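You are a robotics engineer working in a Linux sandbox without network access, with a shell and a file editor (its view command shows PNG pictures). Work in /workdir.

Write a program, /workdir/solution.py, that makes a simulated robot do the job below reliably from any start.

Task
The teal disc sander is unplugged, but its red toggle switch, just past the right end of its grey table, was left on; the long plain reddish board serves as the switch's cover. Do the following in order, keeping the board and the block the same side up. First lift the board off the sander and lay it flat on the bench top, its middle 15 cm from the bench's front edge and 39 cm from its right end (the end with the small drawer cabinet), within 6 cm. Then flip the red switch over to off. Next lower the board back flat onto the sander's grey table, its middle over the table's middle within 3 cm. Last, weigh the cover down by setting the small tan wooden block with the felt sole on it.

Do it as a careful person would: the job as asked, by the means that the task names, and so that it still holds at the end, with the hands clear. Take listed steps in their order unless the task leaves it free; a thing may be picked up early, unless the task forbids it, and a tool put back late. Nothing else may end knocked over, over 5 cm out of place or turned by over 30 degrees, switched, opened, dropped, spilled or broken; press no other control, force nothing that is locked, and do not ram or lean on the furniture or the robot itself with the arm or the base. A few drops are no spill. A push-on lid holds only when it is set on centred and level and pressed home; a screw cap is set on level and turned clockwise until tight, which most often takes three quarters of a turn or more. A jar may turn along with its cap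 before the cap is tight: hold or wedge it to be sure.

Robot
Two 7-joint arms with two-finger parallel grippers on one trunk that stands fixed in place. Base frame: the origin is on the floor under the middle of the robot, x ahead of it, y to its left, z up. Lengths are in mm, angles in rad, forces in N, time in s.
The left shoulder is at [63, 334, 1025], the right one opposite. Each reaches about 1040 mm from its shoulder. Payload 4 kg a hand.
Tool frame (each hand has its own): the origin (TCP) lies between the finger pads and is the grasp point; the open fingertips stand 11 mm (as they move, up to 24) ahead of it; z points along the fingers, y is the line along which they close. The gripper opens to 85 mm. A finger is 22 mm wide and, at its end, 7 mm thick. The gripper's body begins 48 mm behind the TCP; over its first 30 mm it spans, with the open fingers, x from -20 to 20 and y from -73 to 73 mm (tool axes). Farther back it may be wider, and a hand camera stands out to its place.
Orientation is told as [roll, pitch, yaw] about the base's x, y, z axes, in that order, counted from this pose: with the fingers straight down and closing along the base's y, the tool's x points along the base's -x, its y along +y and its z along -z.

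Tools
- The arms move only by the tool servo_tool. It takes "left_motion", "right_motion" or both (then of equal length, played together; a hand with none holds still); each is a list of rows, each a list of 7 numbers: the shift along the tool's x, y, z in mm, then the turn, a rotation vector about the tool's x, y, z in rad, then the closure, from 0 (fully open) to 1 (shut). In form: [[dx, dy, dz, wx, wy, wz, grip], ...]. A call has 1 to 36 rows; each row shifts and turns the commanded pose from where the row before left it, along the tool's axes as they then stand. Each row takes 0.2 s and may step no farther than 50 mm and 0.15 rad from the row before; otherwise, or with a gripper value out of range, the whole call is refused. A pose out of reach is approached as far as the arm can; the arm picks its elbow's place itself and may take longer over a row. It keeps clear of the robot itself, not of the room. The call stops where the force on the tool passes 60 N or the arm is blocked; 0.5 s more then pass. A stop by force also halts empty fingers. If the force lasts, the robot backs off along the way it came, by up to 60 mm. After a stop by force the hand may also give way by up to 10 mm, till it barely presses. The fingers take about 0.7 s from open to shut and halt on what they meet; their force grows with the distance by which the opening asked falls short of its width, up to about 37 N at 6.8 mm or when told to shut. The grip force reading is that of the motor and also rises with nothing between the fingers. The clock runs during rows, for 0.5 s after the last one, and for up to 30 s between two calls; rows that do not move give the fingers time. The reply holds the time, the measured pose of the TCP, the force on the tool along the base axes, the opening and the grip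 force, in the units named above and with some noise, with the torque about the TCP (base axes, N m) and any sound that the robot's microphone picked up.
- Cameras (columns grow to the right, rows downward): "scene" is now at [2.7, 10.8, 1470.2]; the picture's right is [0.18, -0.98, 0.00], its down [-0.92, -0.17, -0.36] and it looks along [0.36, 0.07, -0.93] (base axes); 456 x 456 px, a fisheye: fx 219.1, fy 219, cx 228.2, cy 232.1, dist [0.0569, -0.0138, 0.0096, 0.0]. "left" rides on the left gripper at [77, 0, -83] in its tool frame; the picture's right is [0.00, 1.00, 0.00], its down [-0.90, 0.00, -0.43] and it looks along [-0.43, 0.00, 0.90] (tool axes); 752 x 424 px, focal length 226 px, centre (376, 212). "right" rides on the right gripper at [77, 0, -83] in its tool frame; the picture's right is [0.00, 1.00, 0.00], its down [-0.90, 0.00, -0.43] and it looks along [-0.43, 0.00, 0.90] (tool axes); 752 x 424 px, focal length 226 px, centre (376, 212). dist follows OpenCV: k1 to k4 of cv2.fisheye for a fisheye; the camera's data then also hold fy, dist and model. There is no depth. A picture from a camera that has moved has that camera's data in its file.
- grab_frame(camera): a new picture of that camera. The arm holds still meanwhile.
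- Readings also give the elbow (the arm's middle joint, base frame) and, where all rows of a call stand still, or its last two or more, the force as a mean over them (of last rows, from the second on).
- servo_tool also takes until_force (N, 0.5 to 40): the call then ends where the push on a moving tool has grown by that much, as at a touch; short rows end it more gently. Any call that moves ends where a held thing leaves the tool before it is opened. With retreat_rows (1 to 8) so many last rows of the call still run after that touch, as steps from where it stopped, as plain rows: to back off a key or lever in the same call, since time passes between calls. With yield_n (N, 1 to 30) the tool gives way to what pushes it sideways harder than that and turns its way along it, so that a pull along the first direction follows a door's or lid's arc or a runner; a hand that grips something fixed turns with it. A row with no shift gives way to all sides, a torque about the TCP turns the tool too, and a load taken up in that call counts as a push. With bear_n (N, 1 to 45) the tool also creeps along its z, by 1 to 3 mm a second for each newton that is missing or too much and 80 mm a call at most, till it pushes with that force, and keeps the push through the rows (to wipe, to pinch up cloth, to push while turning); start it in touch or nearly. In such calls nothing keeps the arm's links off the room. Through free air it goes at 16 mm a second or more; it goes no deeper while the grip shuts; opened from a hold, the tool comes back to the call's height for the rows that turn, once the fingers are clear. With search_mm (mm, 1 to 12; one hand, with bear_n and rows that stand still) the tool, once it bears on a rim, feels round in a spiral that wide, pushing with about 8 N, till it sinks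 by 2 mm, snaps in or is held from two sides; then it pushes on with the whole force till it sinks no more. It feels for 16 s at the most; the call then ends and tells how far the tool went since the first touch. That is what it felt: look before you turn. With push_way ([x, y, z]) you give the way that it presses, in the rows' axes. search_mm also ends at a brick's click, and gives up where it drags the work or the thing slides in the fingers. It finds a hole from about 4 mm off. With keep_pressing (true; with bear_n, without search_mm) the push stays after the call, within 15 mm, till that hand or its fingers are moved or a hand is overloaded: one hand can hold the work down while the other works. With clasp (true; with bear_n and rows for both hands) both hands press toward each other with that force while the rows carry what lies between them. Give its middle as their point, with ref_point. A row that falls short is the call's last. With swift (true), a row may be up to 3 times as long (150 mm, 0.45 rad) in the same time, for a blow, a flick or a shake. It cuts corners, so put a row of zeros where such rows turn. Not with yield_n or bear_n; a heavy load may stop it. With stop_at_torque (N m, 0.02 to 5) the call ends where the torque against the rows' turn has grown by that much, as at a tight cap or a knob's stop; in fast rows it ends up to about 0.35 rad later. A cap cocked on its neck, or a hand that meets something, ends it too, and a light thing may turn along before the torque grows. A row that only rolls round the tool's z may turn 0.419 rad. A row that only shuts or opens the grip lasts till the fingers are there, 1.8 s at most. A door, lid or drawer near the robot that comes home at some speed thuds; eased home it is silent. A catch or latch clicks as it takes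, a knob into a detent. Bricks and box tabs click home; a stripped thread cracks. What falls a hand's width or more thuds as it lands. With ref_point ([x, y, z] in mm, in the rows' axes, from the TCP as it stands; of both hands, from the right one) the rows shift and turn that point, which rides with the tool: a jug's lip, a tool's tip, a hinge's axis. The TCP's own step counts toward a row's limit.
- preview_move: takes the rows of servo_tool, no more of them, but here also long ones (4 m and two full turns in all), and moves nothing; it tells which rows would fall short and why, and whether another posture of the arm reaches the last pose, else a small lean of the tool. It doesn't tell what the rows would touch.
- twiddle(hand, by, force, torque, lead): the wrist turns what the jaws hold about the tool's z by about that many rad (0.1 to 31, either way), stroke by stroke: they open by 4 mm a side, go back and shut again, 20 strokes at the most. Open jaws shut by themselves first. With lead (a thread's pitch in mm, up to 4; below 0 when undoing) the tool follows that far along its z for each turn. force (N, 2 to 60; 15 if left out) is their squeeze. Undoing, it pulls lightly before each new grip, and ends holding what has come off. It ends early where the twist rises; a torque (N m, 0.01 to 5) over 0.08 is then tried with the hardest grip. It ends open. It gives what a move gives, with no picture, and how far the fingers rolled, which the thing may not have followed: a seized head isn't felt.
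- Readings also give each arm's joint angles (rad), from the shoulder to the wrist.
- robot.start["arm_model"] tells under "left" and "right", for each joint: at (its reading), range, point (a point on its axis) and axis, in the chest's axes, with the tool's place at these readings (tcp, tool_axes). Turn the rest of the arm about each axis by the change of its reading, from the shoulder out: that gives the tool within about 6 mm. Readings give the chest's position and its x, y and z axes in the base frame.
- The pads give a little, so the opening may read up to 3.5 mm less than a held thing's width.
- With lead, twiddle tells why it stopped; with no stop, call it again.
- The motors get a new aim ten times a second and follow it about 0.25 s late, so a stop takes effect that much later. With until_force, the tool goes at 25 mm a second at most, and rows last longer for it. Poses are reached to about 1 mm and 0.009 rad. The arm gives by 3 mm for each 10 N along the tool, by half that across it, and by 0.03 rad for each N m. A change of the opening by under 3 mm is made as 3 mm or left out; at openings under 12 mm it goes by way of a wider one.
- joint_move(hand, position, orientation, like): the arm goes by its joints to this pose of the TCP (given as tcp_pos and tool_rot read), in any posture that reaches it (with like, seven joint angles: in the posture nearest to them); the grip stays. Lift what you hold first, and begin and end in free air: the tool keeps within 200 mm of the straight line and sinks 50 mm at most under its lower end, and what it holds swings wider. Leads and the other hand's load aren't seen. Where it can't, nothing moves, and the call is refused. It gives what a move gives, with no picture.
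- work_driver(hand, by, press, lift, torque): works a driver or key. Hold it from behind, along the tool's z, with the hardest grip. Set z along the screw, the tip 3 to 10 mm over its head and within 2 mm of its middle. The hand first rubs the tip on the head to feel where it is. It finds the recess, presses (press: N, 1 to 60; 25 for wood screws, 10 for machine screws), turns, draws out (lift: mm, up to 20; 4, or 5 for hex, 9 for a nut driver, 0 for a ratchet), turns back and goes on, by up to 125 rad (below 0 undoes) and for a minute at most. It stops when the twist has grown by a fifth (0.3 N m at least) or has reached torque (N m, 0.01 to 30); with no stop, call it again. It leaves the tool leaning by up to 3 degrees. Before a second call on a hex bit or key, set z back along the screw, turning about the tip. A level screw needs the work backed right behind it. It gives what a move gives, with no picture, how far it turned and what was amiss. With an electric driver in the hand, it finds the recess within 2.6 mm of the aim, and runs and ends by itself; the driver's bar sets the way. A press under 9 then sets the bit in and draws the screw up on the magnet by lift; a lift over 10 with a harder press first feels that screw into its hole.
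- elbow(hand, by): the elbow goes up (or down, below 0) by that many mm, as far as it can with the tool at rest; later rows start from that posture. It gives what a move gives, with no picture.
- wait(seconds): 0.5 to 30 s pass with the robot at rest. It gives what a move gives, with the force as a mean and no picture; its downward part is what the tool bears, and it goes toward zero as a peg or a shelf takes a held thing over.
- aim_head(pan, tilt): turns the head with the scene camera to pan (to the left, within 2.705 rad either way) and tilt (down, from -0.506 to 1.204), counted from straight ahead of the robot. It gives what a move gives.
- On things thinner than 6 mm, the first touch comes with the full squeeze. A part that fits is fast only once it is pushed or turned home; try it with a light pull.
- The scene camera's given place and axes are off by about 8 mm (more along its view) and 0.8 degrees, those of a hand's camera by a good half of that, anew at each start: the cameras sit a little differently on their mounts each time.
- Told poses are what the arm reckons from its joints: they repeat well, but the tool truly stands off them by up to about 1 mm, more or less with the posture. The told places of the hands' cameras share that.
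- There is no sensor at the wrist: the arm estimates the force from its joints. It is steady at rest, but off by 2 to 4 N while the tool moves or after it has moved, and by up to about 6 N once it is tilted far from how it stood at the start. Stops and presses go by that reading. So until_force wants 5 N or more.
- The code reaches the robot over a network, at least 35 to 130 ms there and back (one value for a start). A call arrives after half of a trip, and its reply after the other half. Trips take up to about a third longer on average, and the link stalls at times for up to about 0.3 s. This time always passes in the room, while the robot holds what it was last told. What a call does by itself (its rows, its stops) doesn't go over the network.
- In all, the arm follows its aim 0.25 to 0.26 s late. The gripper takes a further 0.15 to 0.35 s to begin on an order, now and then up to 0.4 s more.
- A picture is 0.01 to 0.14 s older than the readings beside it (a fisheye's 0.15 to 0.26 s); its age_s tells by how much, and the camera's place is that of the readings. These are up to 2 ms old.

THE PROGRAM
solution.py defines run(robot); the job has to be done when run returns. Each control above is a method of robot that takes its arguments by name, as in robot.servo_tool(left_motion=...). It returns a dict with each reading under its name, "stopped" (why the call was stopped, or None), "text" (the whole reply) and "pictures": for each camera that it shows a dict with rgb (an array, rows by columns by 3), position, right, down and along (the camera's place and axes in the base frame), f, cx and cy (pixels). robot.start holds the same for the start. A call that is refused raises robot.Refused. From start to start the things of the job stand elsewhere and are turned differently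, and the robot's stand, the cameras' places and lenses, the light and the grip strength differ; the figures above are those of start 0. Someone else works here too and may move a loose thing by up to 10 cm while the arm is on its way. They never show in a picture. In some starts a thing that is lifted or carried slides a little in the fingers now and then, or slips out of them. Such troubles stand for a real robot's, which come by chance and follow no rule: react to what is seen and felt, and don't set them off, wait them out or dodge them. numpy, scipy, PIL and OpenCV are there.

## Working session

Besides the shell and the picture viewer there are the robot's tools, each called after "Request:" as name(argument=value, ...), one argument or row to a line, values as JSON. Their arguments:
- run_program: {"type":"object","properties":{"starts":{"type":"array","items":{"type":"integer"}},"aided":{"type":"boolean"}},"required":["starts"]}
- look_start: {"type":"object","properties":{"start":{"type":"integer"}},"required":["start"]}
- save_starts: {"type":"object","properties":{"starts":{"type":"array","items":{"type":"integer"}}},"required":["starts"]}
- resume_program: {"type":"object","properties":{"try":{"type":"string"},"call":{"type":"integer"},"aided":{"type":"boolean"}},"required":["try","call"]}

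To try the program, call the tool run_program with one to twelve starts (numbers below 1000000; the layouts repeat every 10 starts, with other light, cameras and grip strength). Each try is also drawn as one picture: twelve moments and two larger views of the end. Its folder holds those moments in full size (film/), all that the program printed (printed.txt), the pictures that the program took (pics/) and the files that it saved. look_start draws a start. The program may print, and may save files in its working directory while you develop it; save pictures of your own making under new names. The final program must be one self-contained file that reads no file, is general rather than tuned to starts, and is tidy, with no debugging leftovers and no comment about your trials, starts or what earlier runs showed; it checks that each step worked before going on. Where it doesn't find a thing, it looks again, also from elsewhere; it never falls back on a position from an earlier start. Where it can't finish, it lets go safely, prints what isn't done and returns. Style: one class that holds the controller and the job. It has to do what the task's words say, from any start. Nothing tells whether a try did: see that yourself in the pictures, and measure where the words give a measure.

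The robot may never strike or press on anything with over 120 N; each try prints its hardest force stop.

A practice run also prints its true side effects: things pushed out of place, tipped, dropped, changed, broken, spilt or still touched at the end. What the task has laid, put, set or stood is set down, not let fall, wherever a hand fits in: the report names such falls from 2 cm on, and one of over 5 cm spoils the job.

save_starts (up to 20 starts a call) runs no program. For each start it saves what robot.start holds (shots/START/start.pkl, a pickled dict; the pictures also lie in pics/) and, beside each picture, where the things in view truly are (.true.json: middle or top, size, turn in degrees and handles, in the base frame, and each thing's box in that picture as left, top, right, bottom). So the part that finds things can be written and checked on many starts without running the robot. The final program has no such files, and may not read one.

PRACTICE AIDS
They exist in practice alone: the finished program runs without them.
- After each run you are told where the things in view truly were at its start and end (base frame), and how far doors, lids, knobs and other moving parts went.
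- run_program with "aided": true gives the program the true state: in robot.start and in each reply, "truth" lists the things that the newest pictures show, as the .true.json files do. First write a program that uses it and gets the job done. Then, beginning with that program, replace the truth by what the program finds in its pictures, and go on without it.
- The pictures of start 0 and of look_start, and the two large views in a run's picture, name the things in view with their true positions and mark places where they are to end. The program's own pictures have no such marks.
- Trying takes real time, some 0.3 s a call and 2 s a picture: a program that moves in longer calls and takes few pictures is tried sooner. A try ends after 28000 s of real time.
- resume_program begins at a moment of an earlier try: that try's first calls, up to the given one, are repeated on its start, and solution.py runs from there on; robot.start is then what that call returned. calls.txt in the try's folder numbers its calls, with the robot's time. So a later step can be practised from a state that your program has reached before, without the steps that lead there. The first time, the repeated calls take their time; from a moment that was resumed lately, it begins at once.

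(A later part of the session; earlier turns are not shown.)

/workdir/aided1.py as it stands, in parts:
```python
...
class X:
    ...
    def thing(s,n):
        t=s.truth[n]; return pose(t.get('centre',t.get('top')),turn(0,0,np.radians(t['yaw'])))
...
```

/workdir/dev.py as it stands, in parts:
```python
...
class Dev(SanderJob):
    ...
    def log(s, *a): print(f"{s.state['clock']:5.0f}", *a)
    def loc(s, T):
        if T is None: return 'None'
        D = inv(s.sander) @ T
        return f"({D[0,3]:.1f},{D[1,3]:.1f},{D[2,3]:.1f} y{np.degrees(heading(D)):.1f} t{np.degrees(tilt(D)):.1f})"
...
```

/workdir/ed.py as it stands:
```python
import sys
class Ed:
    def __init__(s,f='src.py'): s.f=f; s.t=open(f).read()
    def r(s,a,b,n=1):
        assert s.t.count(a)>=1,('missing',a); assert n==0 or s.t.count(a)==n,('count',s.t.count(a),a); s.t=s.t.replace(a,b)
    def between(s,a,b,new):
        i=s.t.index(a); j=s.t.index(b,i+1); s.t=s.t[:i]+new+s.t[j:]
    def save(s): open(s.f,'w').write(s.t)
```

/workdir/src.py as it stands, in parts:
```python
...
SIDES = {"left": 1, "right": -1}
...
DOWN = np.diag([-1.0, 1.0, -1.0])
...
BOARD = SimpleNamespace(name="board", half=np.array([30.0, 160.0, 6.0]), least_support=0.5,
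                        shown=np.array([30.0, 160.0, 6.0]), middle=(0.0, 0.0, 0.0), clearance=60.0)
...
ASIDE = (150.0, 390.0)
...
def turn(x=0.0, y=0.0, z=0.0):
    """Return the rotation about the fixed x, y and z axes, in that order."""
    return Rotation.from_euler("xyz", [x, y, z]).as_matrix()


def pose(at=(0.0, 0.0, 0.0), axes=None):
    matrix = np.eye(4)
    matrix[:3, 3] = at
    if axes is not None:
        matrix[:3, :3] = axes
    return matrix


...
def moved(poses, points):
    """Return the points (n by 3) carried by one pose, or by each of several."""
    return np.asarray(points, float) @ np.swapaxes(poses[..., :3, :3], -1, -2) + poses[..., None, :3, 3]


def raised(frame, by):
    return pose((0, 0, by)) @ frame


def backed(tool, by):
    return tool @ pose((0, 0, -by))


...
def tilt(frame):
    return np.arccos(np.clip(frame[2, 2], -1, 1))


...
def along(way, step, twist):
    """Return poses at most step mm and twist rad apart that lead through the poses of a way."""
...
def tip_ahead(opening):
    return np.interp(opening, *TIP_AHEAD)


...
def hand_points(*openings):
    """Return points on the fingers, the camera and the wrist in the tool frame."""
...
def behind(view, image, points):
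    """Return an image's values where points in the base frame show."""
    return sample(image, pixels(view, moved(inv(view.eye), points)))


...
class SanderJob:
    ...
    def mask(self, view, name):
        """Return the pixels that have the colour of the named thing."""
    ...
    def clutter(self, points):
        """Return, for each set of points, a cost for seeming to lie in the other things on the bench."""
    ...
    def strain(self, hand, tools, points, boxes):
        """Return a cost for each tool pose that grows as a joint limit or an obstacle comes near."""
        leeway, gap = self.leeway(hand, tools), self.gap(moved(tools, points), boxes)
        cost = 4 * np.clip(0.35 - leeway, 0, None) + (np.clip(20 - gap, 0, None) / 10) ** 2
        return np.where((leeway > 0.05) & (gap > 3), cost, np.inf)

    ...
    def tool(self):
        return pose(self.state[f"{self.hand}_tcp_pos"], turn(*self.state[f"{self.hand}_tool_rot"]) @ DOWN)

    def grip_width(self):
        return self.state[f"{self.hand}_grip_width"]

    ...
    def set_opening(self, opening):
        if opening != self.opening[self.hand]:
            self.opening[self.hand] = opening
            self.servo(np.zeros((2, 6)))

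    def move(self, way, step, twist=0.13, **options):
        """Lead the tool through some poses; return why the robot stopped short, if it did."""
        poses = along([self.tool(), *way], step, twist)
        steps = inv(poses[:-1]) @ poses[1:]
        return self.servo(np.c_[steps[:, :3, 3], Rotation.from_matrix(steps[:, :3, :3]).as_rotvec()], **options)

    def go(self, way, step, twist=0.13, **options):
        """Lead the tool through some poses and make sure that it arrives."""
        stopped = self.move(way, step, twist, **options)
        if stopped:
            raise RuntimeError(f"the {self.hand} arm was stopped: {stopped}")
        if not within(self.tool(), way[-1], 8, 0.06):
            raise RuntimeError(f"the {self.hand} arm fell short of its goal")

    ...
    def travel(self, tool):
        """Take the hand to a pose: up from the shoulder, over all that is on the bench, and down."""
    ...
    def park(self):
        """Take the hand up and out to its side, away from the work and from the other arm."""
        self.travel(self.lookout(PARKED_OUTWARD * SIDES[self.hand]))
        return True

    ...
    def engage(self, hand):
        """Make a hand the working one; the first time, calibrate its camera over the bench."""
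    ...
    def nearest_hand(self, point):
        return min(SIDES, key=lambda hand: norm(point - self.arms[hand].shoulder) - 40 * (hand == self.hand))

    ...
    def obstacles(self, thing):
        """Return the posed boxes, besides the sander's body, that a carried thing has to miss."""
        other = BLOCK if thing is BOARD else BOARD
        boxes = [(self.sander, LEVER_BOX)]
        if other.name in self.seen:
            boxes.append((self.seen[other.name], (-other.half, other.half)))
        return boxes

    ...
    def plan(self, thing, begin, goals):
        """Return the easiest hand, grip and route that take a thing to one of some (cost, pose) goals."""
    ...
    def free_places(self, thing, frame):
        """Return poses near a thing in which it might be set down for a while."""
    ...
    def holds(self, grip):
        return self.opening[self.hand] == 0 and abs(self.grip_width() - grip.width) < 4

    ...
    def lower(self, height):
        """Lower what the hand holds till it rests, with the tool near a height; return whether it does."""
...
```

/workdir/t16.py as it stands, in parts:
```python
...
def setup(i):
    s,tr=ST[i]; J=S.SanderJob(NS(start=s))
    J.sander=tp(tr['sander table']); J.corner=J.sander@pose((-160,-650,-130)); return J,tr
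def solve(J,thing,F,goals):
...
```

```bash
cd /workdir && export OMP_NUM_THREADS=1 OPENBLAS_NUM_THREADS=1; cp src.py src_v4.py; python - <<'EOF'
from ed import Ed
e=Ed()
e.r('''        self.seen = {}
''','''        self.seen = {}
        self.first_grain = None
''')
e.r('''    # ------------------------------------------------------ reach and clearance
''','''    def grain(self, views, board):
        """Return a picture of the streaks on the board's upper face, as far as the views show them."""
        x, y = np.meshgrid(np.arange(-27.0, 28.0), np.arange(-150.0, 151.0, 2.0))
        points = moved(board, np.stack([x, y, np.full_like(x, BOARD.half[2])], axis=-1))
        grain = np.zeros(x.shape, np.float32)
        for view in views:
            light = behind(view, view.light, points)
            streaks = ndimage.gaussian_filter(light, (3, 0.7)) - ndimage.gaussian_filter(light, (3, 6))
            in_sight = behind(view, self.mask(view, BOARD.name) & ~view.blind, points)
            grain += np.clip(streaks, -0.04, 0.04) * (ndimage.minimum_filter(in_sight, (13, 5)) > 0.5)
        return grain

    def upside_down(self, views, board):
        """Tell whether the grain, which runs through the board, is the mirror image of what it first was."""
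        grain = self.grain(views, board)
        if self.first_grain is None:
            self.first_grain = grain

        def likeness(face):
            return max(cv2.matchTemplate(self.first_grain, turned[:, 3:-3].copy(), cv2.TM_CCOEFF_NORMED).max()
                       for turned in (face, face[::-1, ::-1]))

        return likeness(grain[::-1]) > max(0.5, likeness(grain) + 0.25)

    # ------------------------------------------------------ reach and clearance
''')
e.r('''    # --------------------------------------------------------- handling a thing
''','''    def plan_roll(self, board):
        """Return the easiest way for a level hand to roll the board over by an end that overhangs."""
        best = SimpleNamespace(cost=np.inf)
        points = hand_points(2 * BOARD.half[2], ROLL_OPENING)
        for hand, end, first, sense in itertools.product(SIDES, (1, -1), (0, np.pi), (1, -1)):
            tip = pose((0, end * (BOARD.half[1] - 36), 1), turn(x=end * np.pi / 2) @ turn(z=first))
            grip = backed(board @ tip, tip_ahead(2 * BOARD.half[2]))
            rolled = [grip @ pose(axes=turn(z=sense * angle)) for angle in np.linspace(0, np.pi, 4)]
            way = [backed(grip, ROLL_APPROACH), grip, *(raised(tool, 50) for tool in rolled)]
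            tools = along([*way, rolled[-1], backed(rolled[-1], ROLL_APPROACH)], 20, 0.1)
            cost = self.strain(hand, tools, points, self.obstacles(BOARD)).max()
            if cost < best.cost and tilt(board) < 0.05:
                cost += self.clutter(moved(tools[::2], points)).max()
                if cost < best.cost:
                    best = SimpleNamespace(cost=cost, hand=hand, way=way)
        return best

    def rolling_places(self):
        """Return (cost, pose) places on the sander's table from which the board can be rolled over."""
        places = [self.sander @ pose((-20, 0, BOARD.half[2]), turn(z=yaw))
                  for yaw in (0.35, -0.35, np.pi + 0.35, np.pi - 0.35)]
        return [(3 * self.plan_roll(place).cost, place) for place in places]

    # --------------------------------------------------------- handling a thing
''')
e.r('''    @staticmethod
    def attempt(step):''','''    def roll_over(self, roll):
        """Take the board by the faces of its end, roll it by half a turn and set it down again."""
        short, grip, *rolling = roll.way
        self.engage(roll.hand)
        self.set_opening(ROLL_OPENING)
        self.travel(short)
        self.set_down_gently.discard(BOARD.name)
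        try:
            self.go([grip], 5, until_force=8)
            self.set_opening(0.0)
            if not self.holds(2 * BOARD.half[2]):
                raise RuntimeError("the fingers did not close squarely on the board's end")
            self.move(rolling, 10, 0.1)
            self.lower(grip[2, 3])
        finally:
            self.set_opening(ROLL_OPENING)
            self.move([backed(self.tool(), ROLL_APPROACH)], 15)

    @staticmethod
    def attempt(step):''')
e.r('''    def holds(self, grip):
        return self.opening[self.hand] == 0 and abs(self.grip_width() - grip.width) < 4''','''    def holds(self, width):
        return abs(self.grip_width() - width) < 4''')
e.r('self.holds(grip)','self.holds(grip.width)')
e.r('self.holds(plan.grip)','self.holds(plan.grip.width)')
e.r('''# How far a fit may shift''','''# To roll the board over, the fingers open this wide and come in level over this distance.
ROLL_OPENING = 40.0
ROLL_APPROACH = 60.0

# How far a fit may shift''')
e.r('''        if thing.name in self.set_down_gently and arrived(frame):
            return True
''','''        inverted = thing is BOARD and self.upside_down(self.recent_views[-2:], frame)
        if thing.name in self.set_down_gently and arrived(frame) and not inverted:
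            return True
''')
e.r('''            goals = [(0.0, place) for place in self.free_places(thing, frame)]
''','''            goals = [(0.0, place) for place in self.free_places(thing, frame)]
        elif inverted:
            roll = self.plan_roll(frame)
            if np.isfinite(roll.cost):
                self.roll_over(roll)
                return False
            goals = self.rolling_places()
''')
e.r('goals = [(abs(y) / 80, board','goals = [(abs(y) / 20, board')
e.save()
EOF
cat > p6.py <<'EOF'
from t16 import *
for i in range(10):
    J,tr=setup(i); t=time.time(); G=J.rolling_places(); F=J.sander@pose((-10,-260,-124),turn(z=.8)); J.hand=J.nearest_hand(F[:3,3])
    print(i,[(round(float(c),1),getattr(J.plan_roll(p),'hand','-')[0]) for c,p in G[:2]],solve(J,S.BOARD,F,G)[2],round(time.time()-t,1), round(float(J.plan_roll(J.sander@pose((-2,0,6))).cost),1), J.plan_roll(F).cost)
EOF
python p6.py; awk 'length>112' src.py
cat > exp_flip.py <<'EOF'

class Flip(Dev):
    blind = False
    def upside_down(s, views, board):
        r = Dev.upside_down(s, views, board)
        if r: s.log('UPSIDE DOWN')
        return r != s.blind
    def roll_over(s, roll):
        s.log('roll', roll.hand, round(roll.cost, 2), s.loc(roll.way[1])); Dev.roll_over(s, roll); s.log('rolled')
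    def run(s):
        ok = all(s.attempt(f) for f in (s.find_sander, s.survey))
        s.blind = True; ok = s.attempt(s.lay_board_aside); s.blind = False; s.log('FLIPPED ASIDE', ok)
        print('The result', ok, s.attempt(s.lay_board_aside)); s.park()
def run(robot):
    import io, contextlib
    buf = io.StringIO()
    try:
        with contextlib.redirect_stdout(buf): Flip(robot).run()
    finally:
        open('log.txt', 'w').write(buf.getvalue())
        print('\n'.join(l[:80] for l in buf.getvalue().split('\n') if l[:3] in ('Try', 'Not', 'The')))
EOF
cat src.py dev.py exp_flip.py > solution.py; python -c "import solution"
```

```text
0 [(0.1, 'l'), (0.1, 'r')] [-10, -260] y46: rDONE c0.9 1.1 0.1 inf
1 [(0.1, 'l'), (3.0, 'r')] [-10, -260] y46: rDONE c1.3 0.9 inf inf
2 [(0.1, 'l'), (1.8, 'r')] [-10, -260] y46: rDONE c1.3 0.9 inf inf
3 [(inf, '-'), (0.1, 'r')] [-10, -260] y46: lDONE c2.3 1.3 0.2 inf
4 [(0.1, 'l'), (0.1, 'r')] [-10, -260] y46: rDONE c1.4 1.2 0.2 inf
5 [(0.1, 'l'), (0.1, 'r')] [-10, -260] y46: rDONE c0.9 1.0 0.4 inf
6 [(inf, '-'), (0.1, 'r')] [-10, -260] y46: lDONE c2.3 1.3 0.2 inf
7 [(0.1, 'l'), (0.1, 'r')] [-10, -260] y46: rDONE c1.4 1.2 0.2 inf
8 [(0.1, 'l'), (3.0, 'r')] [-10, -260] y46: rDONE c1.3 0.8 inf inf
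9 [(0.1, 'l'), (0.1, 'r')] [-10, -260] y46: rDONE c1.5 1.2 0.0 inf
```

```bash
cd /workdir && ls && wc -l src.py src_v4.py solution.py && cat exp_flip.py
```

```text
E0.pkl
aided1.py
body.py
cal.pkl
cal.py
cal2.py
calset.py
cm.py
col.py
data.py
dev.py
e1.py
e10.py
e11.py
e12.py
e13.py
e2.py
e3.py
e4.py
e5.py
e6.py
e7.py
e8.py
e9.py
ed.py
exp_drop.py
exp_flip.py
exp_tip.py
exp_under.py
faces.pkl
fin.py
fin2.py
geo.py
judge.py
lg.sh
lib0.py
m.py
m_h1.png
m_scene.png
mk.sh
mont.py
ov.py
p1.py
p2.py
p3.py
p4.py
p5.py
p6.py
p7.py
p8.py
pics
rp.py
runs
sh.py
shots
solution.py
src.py
src_old.py
src_v1.py
src_v2.py
src_v3.py
src_v4.py
start0
t1.py
t10.py
t11.py
t12.py
t13.py
t14.py
t15.py
t16.py
t17.py
t18.py
t19.py
t2.py
t20.py
t21.py
t22.py
t23.py
t24.py
t3.py
t4.py
t5.py
t6.py
t7.py
t8.py
t9.py
tab.py
v.png
  1304 src.py
  1227 src_v4.py
  1394 solution.py
  3925 total

class Flip(Dev):
    blind = False
    def upside_down(s, views, board):
        r = Dev.upside_down(s, views, board)
        if r: s.log('UPSIDE DOWN')
        return r != s.blind
    def roll_over(s, roll):
        s.log('roll', roll.hand, round(roll.cost, 2), s.loc(roll.way[1])); Dev.roll_over(s, roll); s.log('rolled')
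    def run(s):
        ok = all(s.attempt(f) for f in (s.find_sander, s.survey))
        s.blind = True; ok = s.attempt(s.lay_board_aside); s.blind = False; s.log('FLIPPED ASIDE', ok)
        print('The result', ok, s.attempt(s.lay_board_aside)); s.park()
def run(robot):
    import io, contextlib
    buf = io.StringIO()
    try:
        with contextlib.redirect_stdout(buf): Flip(robot).run()
    finally:
        open('log.txt', 'w').write(buf.getvalue())
        print('\n'.join(l[:80] for l in buf.getvalue().split('\n') if l[:3] in ('Try', 'Not', 'The')))
```

```bash
cd /workdir && sed -n 1,420p src.py
```

```text
"""Uncover the sander's switch, flip it to off, put the cover back and weigh it down.

Poses are 4 x 4 matrices in the base frame, in mm.  The sander's own frame has its origin in the
middle of the table's top, x toward the disc, y to the left and z up.  A step that goes amiss
raises RuntimeError; the job then takes a fresh look and tries again.
"""

import contextlib
import itertools
from types import SimpleNamespace

import cv2
import numpy as np
from numpy.linalg import inv, norm
from scipy import ndimage
from scipy.optimize import least_squares
from scipy.spatial.transform import Rotation

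SIDES = {"left": 1, "right": -1}
TRIES = 12

# The arms: how far elbow and wrist stay bent, and how far the shoulder turns in, and out to park.
LEAST_BEND = 0.2
FARTHEST_INWARD = 1.2
PARKED_OUTWARD = 0.6

# The hand: tool axes with the fingers down, the camera's mount and the fingers.
DOWN = np.diag([-1.0, 1.0, -1.0])
FLANGE = np.diag([-1.0, -1.0, 1.0])
MOUNT = np.array([[0, -0.9027, -0.4303, 77], [1, 0, 0, 0], [0, -0.4303, 0.9027, -83], [0, 0, 0, 1]])
CAMERA_LEAN = 0.445
AIM_BELOW = 0.26
OPEN = 85.0
TIP_AHEAD = ([0.0, 42.0, 60.0, 72.0, 85.0], [24.0, 22.4, 19.2, 15.7, 11.0])
PAD_EDGES = (((9.8, 45.0, -15.0), (9.8, 45.0, 9.9)),
             ((9.8, 42.3, 9.9), (-9.8, 42.3, 9.9)),
             ((-9.8, 42.3, 9.9), (-9.8, 42.3, -15.0)))

# The things: half sizes of the body and of its coloured part, that part's middle, and how high
# they are carried over what they pass.  The board needs room for its free end to sag.
BOARD = SimpleNamespace(name="board", half=np.array([30.0, 160.0, 6.0]), least_support=0.5,
                        shown=np.array([30.0, 160.0, 6.0]), middle=(0.0, 0.0, 0.0), clearance=60.0)
BLOCK = SimpleNamespace(name="block", half=np.array([32.5, 22.5, 14.0]), least_support=0.7,
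                        shown=np.array([31.6, 21.6, 11.0]), middle=(0.0, 0.0, 2.2), clearance=25.0)
TIPPED_BLOCK = SimpleNamespace(name="block and sole", half=BLOCK.half, least_support=0.75,
                               shown=BLOCK.half - 0.5, middle=(0.0, 0.0, 0.0))
TABLE = SimpleNamespace(name="table", half=np.array([56.0, 100.0, 0.0]), least_support=0.5,
                        shown=np.array([56.0, 100.0, 1.0]), middle=(2.0, 0.0, -1.0))

# The sander in its own frame.  Boxes are corner pairs, drums are (from x, to x, radius).
TABLE_HEIGHT = 130.0
SWITCH_PIVOT = np.array([30.0, -122.0, -70.0])
KNOB_HEIGHT = -38.0
LEVER_BOX = ((5, -133, -130), (56, -111, -20))
FIXED_BOXES = (((-54, -100, -130), (58, 100, 0)),
               ((-18, -168, -130), (78, -95, -64)),
               ((-20, -108, -130), (275, 108, -100)),
               ((280, -900, -130), (600, 900, 600)),
               ((-900, -1500, -900), (900, 1500, -130)))
DRUMS = ((58, 88, 84), (88, 250, 72))
DRUM_AXIS_HEIGHT = 5.0

# The board's place on the bench, from the front edge and from the right end.
ASIDE = (150.0, 390.0)
# A first guess of the bench's height, which is then measured.
USUAL_BENCH_HEIGHT = 880.0

# Clearances: of a travelling hand over the bench, of the open fingers before they take a thing,
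# and of a lifted thing from the bench's edge.
HEADROOM = 240.0
HOVER = 35.0
EDGE_MARGIN = 110.0

# To roll the board over, the fingers open this wide and come in level over this distance.
ROLL_OPENING = 40.0
ROLL_APPROACH = 60.0

# How far a fit may shift and turn a thing that lies askew, along and about its own axes.
FREE = (40, 40, 40, 0.3, 0.3, 0.3)

TIPPED_STANCES = Rotation.from_euler("xy", [(90, 0), (0, 90), (180, 0), (-90, 0), (0, -90)], True).as_matrix()
EDGE_SIDES = np.array([s for s in itertools.product((-1, 0, 1), repeat=3) if s.count(0) == 1])
EDGE_AXES = 1 - np.abs(EDGE_SIDES)


def turn(x=0.0, y=0.0, z=0.0):
    """Return the rotation about the fixed x, y and z axes, in that order."""
    return Rotation.from_euler("xyz", [x, y, z]).as_matrix()


def pose(at=(0.0, 0.0, 0.0), axes=None):
    matrix = np.eye(4)
    matrix[:3, 3] = at
    if axes is not None:
        matrix[:3, :3] = axes
    return matrix


def nudge(amounts):
    """Return the pose made of a shift and a rotation vector."""
    return pose(amounts[:3], cv2.Rodrigues(amounts[3:])[0])


def moved(poses, points):
    """Return the points (n by 3) carried by one pose, or by each of several."""
    return np.asarray(points, float) @ np.swapaxes(poses[..., :3, :3], -1, -2) + poses[..., None, :3, 3]


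def raised(frame, by):
    return pose((0, 0, by)) @ frame


def backed(tool, by):
    return tool @ pose((0, 0, -by))


def heading(frame):
    return np.arctan2(frame[1, 0], frame[0, 0])


def tilt(frame):
    return np.arccos(np.clip(frame[2, 2], -1, 1))


def tipped(frame):
    return tilt(frame) > 0.8


def turned_over(one, other):
    """Tell whether two poses of a thing have different sides up."""
    return norm(one[2, :3] - other[2, :3]) > 1


def sliding(frame):
    """Return how far a fit may shift and turn a thing that stays on the face that it rests on."""
    up = np.arange(3) == np.abs(frame[2, :3]).argmax()
    return np.r_[40 * ~up, 0.3 * up]


def apart(one, other):
    """Return the distance and the angle between two poses."""
    cosine = (np.trace(one[:3, :3].T @ other[:3, :3]) - 1) / 2
    return norm(one[:3, 3] - other[:3, 3]), np.arccos(np.clip(cosine, -1, 1))


def within(one, other, distance, angle):
    return bool(np.all(np.less(apart(one, other), (distance, angle))))


def along(way, step, twist):
    """Return poses at most step mm and twist rad apart that lead through the poses of a way."""
    legs = [way[0][None]]
    for begin, end in zip(way, way[1:]):
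        distance, angle = apart(begin, end)
        count = max(1, int(np.ceil(max(distance / step, angle / twist))))
        share = np.arange(1, count + 1)[:, None] / count
        spin = Rotation.from_matrix(begin[:3, :3].T @ end[:3, :3]).as_rotvec()
        leg = np.tile(np.eye(4), (count, 1, 1))
        leg[:, :3, :3] = begin[:3, :3] @ Rotation.from_rotvec(share * spin).as_matrix()
        leg[:, :3, 3] = begin[:3, 3] + share * (end[:3, 3] - begin[:3, 3])
        legs.append(leg)
    return np.concatenate(legs)


def box_edges(half, count):
    """Return points along the twelve edges of a box round the origin."""
    shares = np.linspace(-1, 1, count)[:, None, None]
    return ((EDGE_SIDES + shares * EDGE_AXES) * half).reshape(-1, 3)


def beside_box(points, low, high):
    """Return how far points lie outside a box.  Its top is a rest: just above it counts as clear."""
    beyond = np.maximum(np.asarray(low) - points, points - np.asarray(high))
    beyond[..., 2] = 20 + 10 * (points[..., 2] - high[2])
    return norm(np.maximum(beyond, 0), axis=-1) + np.minimum(beyond.max(axis=-1), 0)


def tip_ahead(opening):
    return np.interp(opening, *TIP_AHEAD)


def finger_parts(opening):
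    """Return the corners of the pads and of their links in the tool frame."""
    gap, tip = opening / 2, tip_ahead(opening)
    pad = ((gap, tip), (gap + 7.5, tip), (gap + 14, tip - 38), (gap, tip - 38))
    link = ((gap, tip - 40), (gap + 30, tip - 46), (62 + opening / 8, -85), (5, -80))
    return [np.array([(x, side * y, z) for x in (-width, width) for y, z in outline])
            for side in (-1, 1) for outline, width in ((pad, 11), (link, 20))]


def hand_points(*openings):
    """Return points on the fingers, the camera and the wrist in the tool frame."""
    points = [np.linspace(part[i], part[j], 3) for opening in openings for part in finger_parts(opening)
              for i, j in ((0, 1), (1, 2), (4, 5), (5, 6), (1, 5), (2, 6))]
    points.append(box_edges(np.array([22.0, 24.0, 20.0]), 3) + (84, 0, -94))
    angles = np.linspace(0, 2 * np.pi, 12, endpoint=False)
    for z, radius in ((-78, 42), (-115, 48), (-160, 50), (-220, 50), (-310, 55)):
        points.append(np.c_[radius * np.cos(angles), radius * np.sin(angles), np.full(12, z)])
    return np.unique(np.concatenate(points).round(1), axis=0)


def aimed(point, height, yaw, slant):
    """Return the tool pose whose camera, at a height, shows a point just above the fingers."""
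    axes = turn(0, CAMERA_LEAN + slant - AIM_BELOW, yaw + np.pi) @ DOWN
    back = (height - point[2]) * np.tan(slant)
    eye = np.array([point[0] - back * np.cos(yaw), point[1] - back * np.sin(yaw), height])
    return pose(eye - axes @ MOUNT[:3, 3], axes)


def disc(size):
    return cv2.getStructuringElement(cv2.MORPH_ELLIPSE, (size, size))


def grown(mask, size):
    return cv2.dilate(mask.astype(np.uint8), disc(size)).astype(bool)


def pixels(view, points):
    """Return where points in the camera's frame show in the picture."""
    return view.centre + view.f * points[..., :2] / np.maximum(points[..., 2:], 1.0)


def paint(image, view, points):
    """Fill the part of an image in which a convex body, given in the camera's frame, shows."""
    cv2.fillConvexPoly(image, cv2.convexHull(pixels(view, points).astype(np.int32)), 1)


def sample(image, spots, beyond=0.0):
    where = [spots[..., 1], spots[..., 0]]
    return ndimage.map_coordinates(np.asarray(image, np.float32), where, order=1, cval=beyond)


def behind(view, image, points):
    """Return an image's values where points in the base frame show."""
    return sample(image, pixels(view, moved(inv(view.eye), points)))


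def rays(view, spots):
    return np.c_[(spots - view.centre) / view.f, np.ones(len(spots))]


def on_plane(eye, sights, height):
    """Return the points at which a camera's rays come down to a height."""
    sights = sights @ eye[:3, :3].T
    sights[:, 2] = np.minimum(sights[:, 2], -0.01)
    return eye[:3, 3] + sights * (height - eye[2, 3]) / sights[:, 2:]


def spots_of(mask):
    return np.argwhere(mask)[:, ::-1].astype(float)


class SanderJob:
    """The controller of both arms and the job that it does."""

    def __init__(self, robot):
        self.robot = robot
        self.state = robot.start
        self.hand = None
        self.opening = dict.fromkeys(SIDES, OPEN)
        self.bench_tint = {}
        self.mount_error = {}
        self.recent_views = []
        self.bench_height = USUAL_BENCH_HEIGHT
        self.corner = None
        self.sander = None
        self.seen = {}
        self.first_grain = None
        self.set_down_gently = set()
        self.failed_grips = []
        self.arms = {}
        for hand, model in robot.start["arm_model"].items():
            joint = np.array(model["point"])
            shoulder = np.array([*joint[0, :2], joint[1, 2]]) + robot.start["chest position"]
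            links = norm([joint[3] - joint[1], joint[5] - joint[3], model["tcp"] - joint[5]], axis=1)
            limits = np.array(model["range"])
            limits[[3, 5], 0] = LEAST_BEND
            limits[0, 1] = FARTHEST_INWARD
            self.arms[hand] = SimpleNamespace(shoulder=shoulder, links=links, limits=limits)

    # ----------------------------------------------------------------- pictures

    def look(self):
        """Return a view: the camera's pose and the picture's colours relative to the bench top's."""
        picture = self.robot.grab_frame(camera=self.hand)["pictures"][self.hand]
        logs = np.log(cv2.GaussianBlur(picture["rgb"].astype(np.float32), (0, 0), 1.1) + 4)
        red, yellow, light = logs[..., 0] - logs[..., 1], logs[..., 1] - logs[..., 2], logs[..., 1]
        light = light - np.percentile(light, 90)
        glare = logs[..., 0] > np.log(250)
        tint = self.find_bench_tint(np.stack([red, yellow], axis=-1)[(light > -0.6) & ~glare][::5])
        red, yellow = red - tint[0], yellow - tint[1]
        # In glare the red channel clips, so that wood reads less red than it is.
        redder = np.maximum(red + np.clip(1.5 * red, 0, 0.06), 0.45 * yellow)
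        red = np.where(glare & (yellow > -0.13), redder, red)
        error = self.mount_error.get(self.hand, np.eye(4))
        axes = Rotation.from_matrix(np.c_[picture["right"], picture["down"], picture["along"]])
        view = SimpleNamespace(rgb=picture["rgb"], red=red, yellow=yellow, light=light,
                               f=picture["f"], centre=np.array([picture["cx"], picture["cy"]]) - 0.5,
                               eye=pose(picture["position"], axes.as_matrix()) @ error, masks={}, rims={})

        mount = inv(MOUNT @ error)
        blind = np.ones(light.shape, np.uint8)
        blind[1:-1, 1:-1] = 0
        palm = box_edges(np.array([23.0, 36.0, 12.0]), 2) + (0, 0, -64)
        for part in [palm, *finger_parts(self.grip_width())]:
            paint(blind, view, moved(mount, part))
        view.blind = grown(blind, 9)
        return view

    def find_bench_tint(self, tints):
        """Return the bench top's colour in this camera: the most common of the warm, bright ones."""
        tint = self.bench_tint.get(self.hand)
        if tint is None:
            bins = np.arange(-0.3, 0.9, 0.02)
            weights = np.exp(3 * np.clip(tints.sum(axis=1), -1, 1))
            counts = np.histogram2d(*tints.T, bins=(bins, bins), weights=weights)[0]
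            peak = np.unravel_index(ndimage.gaussian_filter(counts, 1).argmax(), counts.shape)
            tint = bins[list(peak)] + 0.01
        for _ in range(3):
            alike = tints[norm(tints - tint, axis=1) < 0.07]
            if len(alike) > 1000:
                tint = np.median(alike, axis=0)
        if self.sander is not None:
            self.bench_tint[self.hand] = tint
        return tint

    def mask(self, view, name):
        """Return the pixels that have the colour of the named thing."""
        if name not in view.masks:
            red, yellow, light = view.red, view.yellow, view.light
            if name == "bench":
                mask = (np.hypot(red / 0.09, yellow / 0.12) < 1) & (light > -1.1)
            elif name == "lit bench":
                mask = self.mask(view, "bench") & (light > -0.6) & ~view.blind
            elif name == "board":
                mask = (red > 0.095) & (red < 0.32) & (np.abs(yellow) < 0.14) & (light > -2.8)
            elif name == "table":
                mask = (np.hypot(red + 0.13, yellow + 0.24) < 0.14) & (light > -1.2)
            elif name == "teal":
                mask = (red < -0.36) & (np.abs(yellow + 0.25) < 0.15) & (light > -2.0)
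            elif name == "knob":
                mask = (red > 0.62) & (light > -2.6)
            else:
                bare = ((np.hypot(red, yellow) < 0.06) & (light > -1.1)).astype(np.float32)
                bench = cv2.blur(bare * (red + yellow), (91, 91)) / (cv2.blur(bare, (91, 91)) + 0.02)
                warmth = red + yellow - bench
                mask = ((warmth > 0.07) & (red > 0) & (red < 0.25) & (light > -2.6)
                        & (yellow > np.maximum(0.3 * red, 1.5 * red - 0.15)) & (yellow < 0.13 + 2 * red))
                if name == TIPPED_BLOCK.name:
                    felt = (warmth < -0.06) & (red > -0.2) & (yellow > -0.3) & (light > -1.5)
                    mask = cv2.morphologyEx((mask | felt).astype(np.uint8), cv2.MORPH_CLOSE, disc(5))
            speck = disc(3 if name == "knob" else 5)
            view.masks[name] = cv2.morphologyEx(mask.astype(np.uint8), cv2.MORPH_OPEN, speck).astype(bool)
        return view.masks[name]

    def rim(self, view, thing):
        """Return the pixels on the outlines of a thing's colour, and those where it may be hidden."""
        if thing.name not in view.rims:
            solid = cv2.morphologyEx(self.mask(view, thing.name).astype(np.uint8), cv2.MORPH_CLOSE, disc(7))
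            solid = ndimage.binary_fill_holes(solid)
            hidden = view.blind | grown(self.mask(view, "board"), 11) if thing is TABLE else view.blind
            edge = solid & ~ndimage.binary_erosion(solid) & ~hidden
            view.rims[thing.name] = SimpleNamespace(spots=spots_of(edge), hidden=hidden,
                                                    distance=ndimage.distance_transform_edt(~edge))
        return view.rims[thing.name]

    def match_grain(self, views):
        """Return, for each pair of views, their two poses and their rays to the same marks on the bench."""
        finder, marks = cv2.SIFT_create(contrastThreshold=0.01, enable_precise_upscale=True), []
        for view in views:
            bare = (self.mask(view, "bench") & ~view.blind).astype(np.uint8)
            keys, looks = finder.detectAndCompute(cv2.cvtColor(view.rgb, cv2.COLOR_RGB2GRAY), bare)
            if len(keys) > 20:
                sights = rays(view, cv2.KeyPoint_convert(keys))
                marks.append((view.eye, sights, looks, on_plane(view.eye, sights, self.bench_height)))
        pairs = []
        for (eye, sights, looks, places), (other_eye, other_sights, other_looks, other_places) \
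                in itertools.combinations(marks, 2):
            near = norm(places[:, None] - other_places, axis=-1) < 80
            near &= (norm(places - eye[:3, 3], axis=1) < 750)[:, None]
            rivals = cv2.BFMatcher().knnMatch(looks, other_looks, 2, mask=near.astype(np.uint8))
            best = [two[0] for two in rivals if len(two) == 2 and two[0].distance < 0.7 * two[1].distance]
            pairs.append((eye, sights[[match.queryIdx for match in best]],
                          other_eye, other_sights[[match.trainIdx for match in best]]))
        return pairs

    @staticmethod
    def find_pads(views):
        """Return points round the open pads, the ways outward, where they show and the camera's rough shift."""
        points, outward = [], []
        for side, edge in itertools.product((-1, 1), PAD_EDGES):
            ends = moved(inv(MOUNT), np.multiply(edge, (1, side, 1)))
            run, rise = np.diff(pixels(views[0], ends), axis=0)[0]
            points.extend(np.linspace(*ends, 10)[1:-1])
            outward.extend([side * np.array([-rise, run]) / np.hypot(run, rise)] * 8)
        points, outward = np.array(points), np.array(outward)
        light = np.max([view.light for view in views], axis=0)

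        shifts = np.array(list(itertools.product(np.arange(-18.0, 19.0), repeat=3)))
        spots = pixels(views[0], points - shifts[:, None])
        contrast = np.tanh(sample(light, spots + 2 * outward) - sample(light, spots - 2 * outward))
        best = contrast.sum(axis=1).argmax()

        spots = spots[best] + np.linspace(-3, 3, 61)[:, None, None] * outward
        slopes = sample(np.exp(light), spots + 0.7 * outward) - sample(np.exp(light), spots - 0.7 * outward)
        return points, outward, spots[slopes.argmax(axis=0), np.arange(len(points))], shifts[best]

    def calibrate(self, views):
        """Work out how the camera sits on its mount, and the bench's height, from the pads and the grain."""
        pairs = self.match_grain(views)
        if sum(len(pair[1]) for pair in pairs) < 60:
            return False
        points, outward, spots, shift = self.find_pads(views)
        units = np.array([6, 6, 6, 0.008, 0.008, 0.008, 2 if self.mount_error else 30])

        def misfits(amounts):
            error, height = nudge((amounts * units)[:6]), self.bench_height + amounts[6] * units[6]
            pads = 2 * ((pixels(views[0], moved(inv(error), points)) - spots) * outward).sum(axis=1)
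            grain = [on_plane(eye @ error, sights, height) - on_plane(other @ error, others, height)
                     for eye, sights, other, others in pairs]
```

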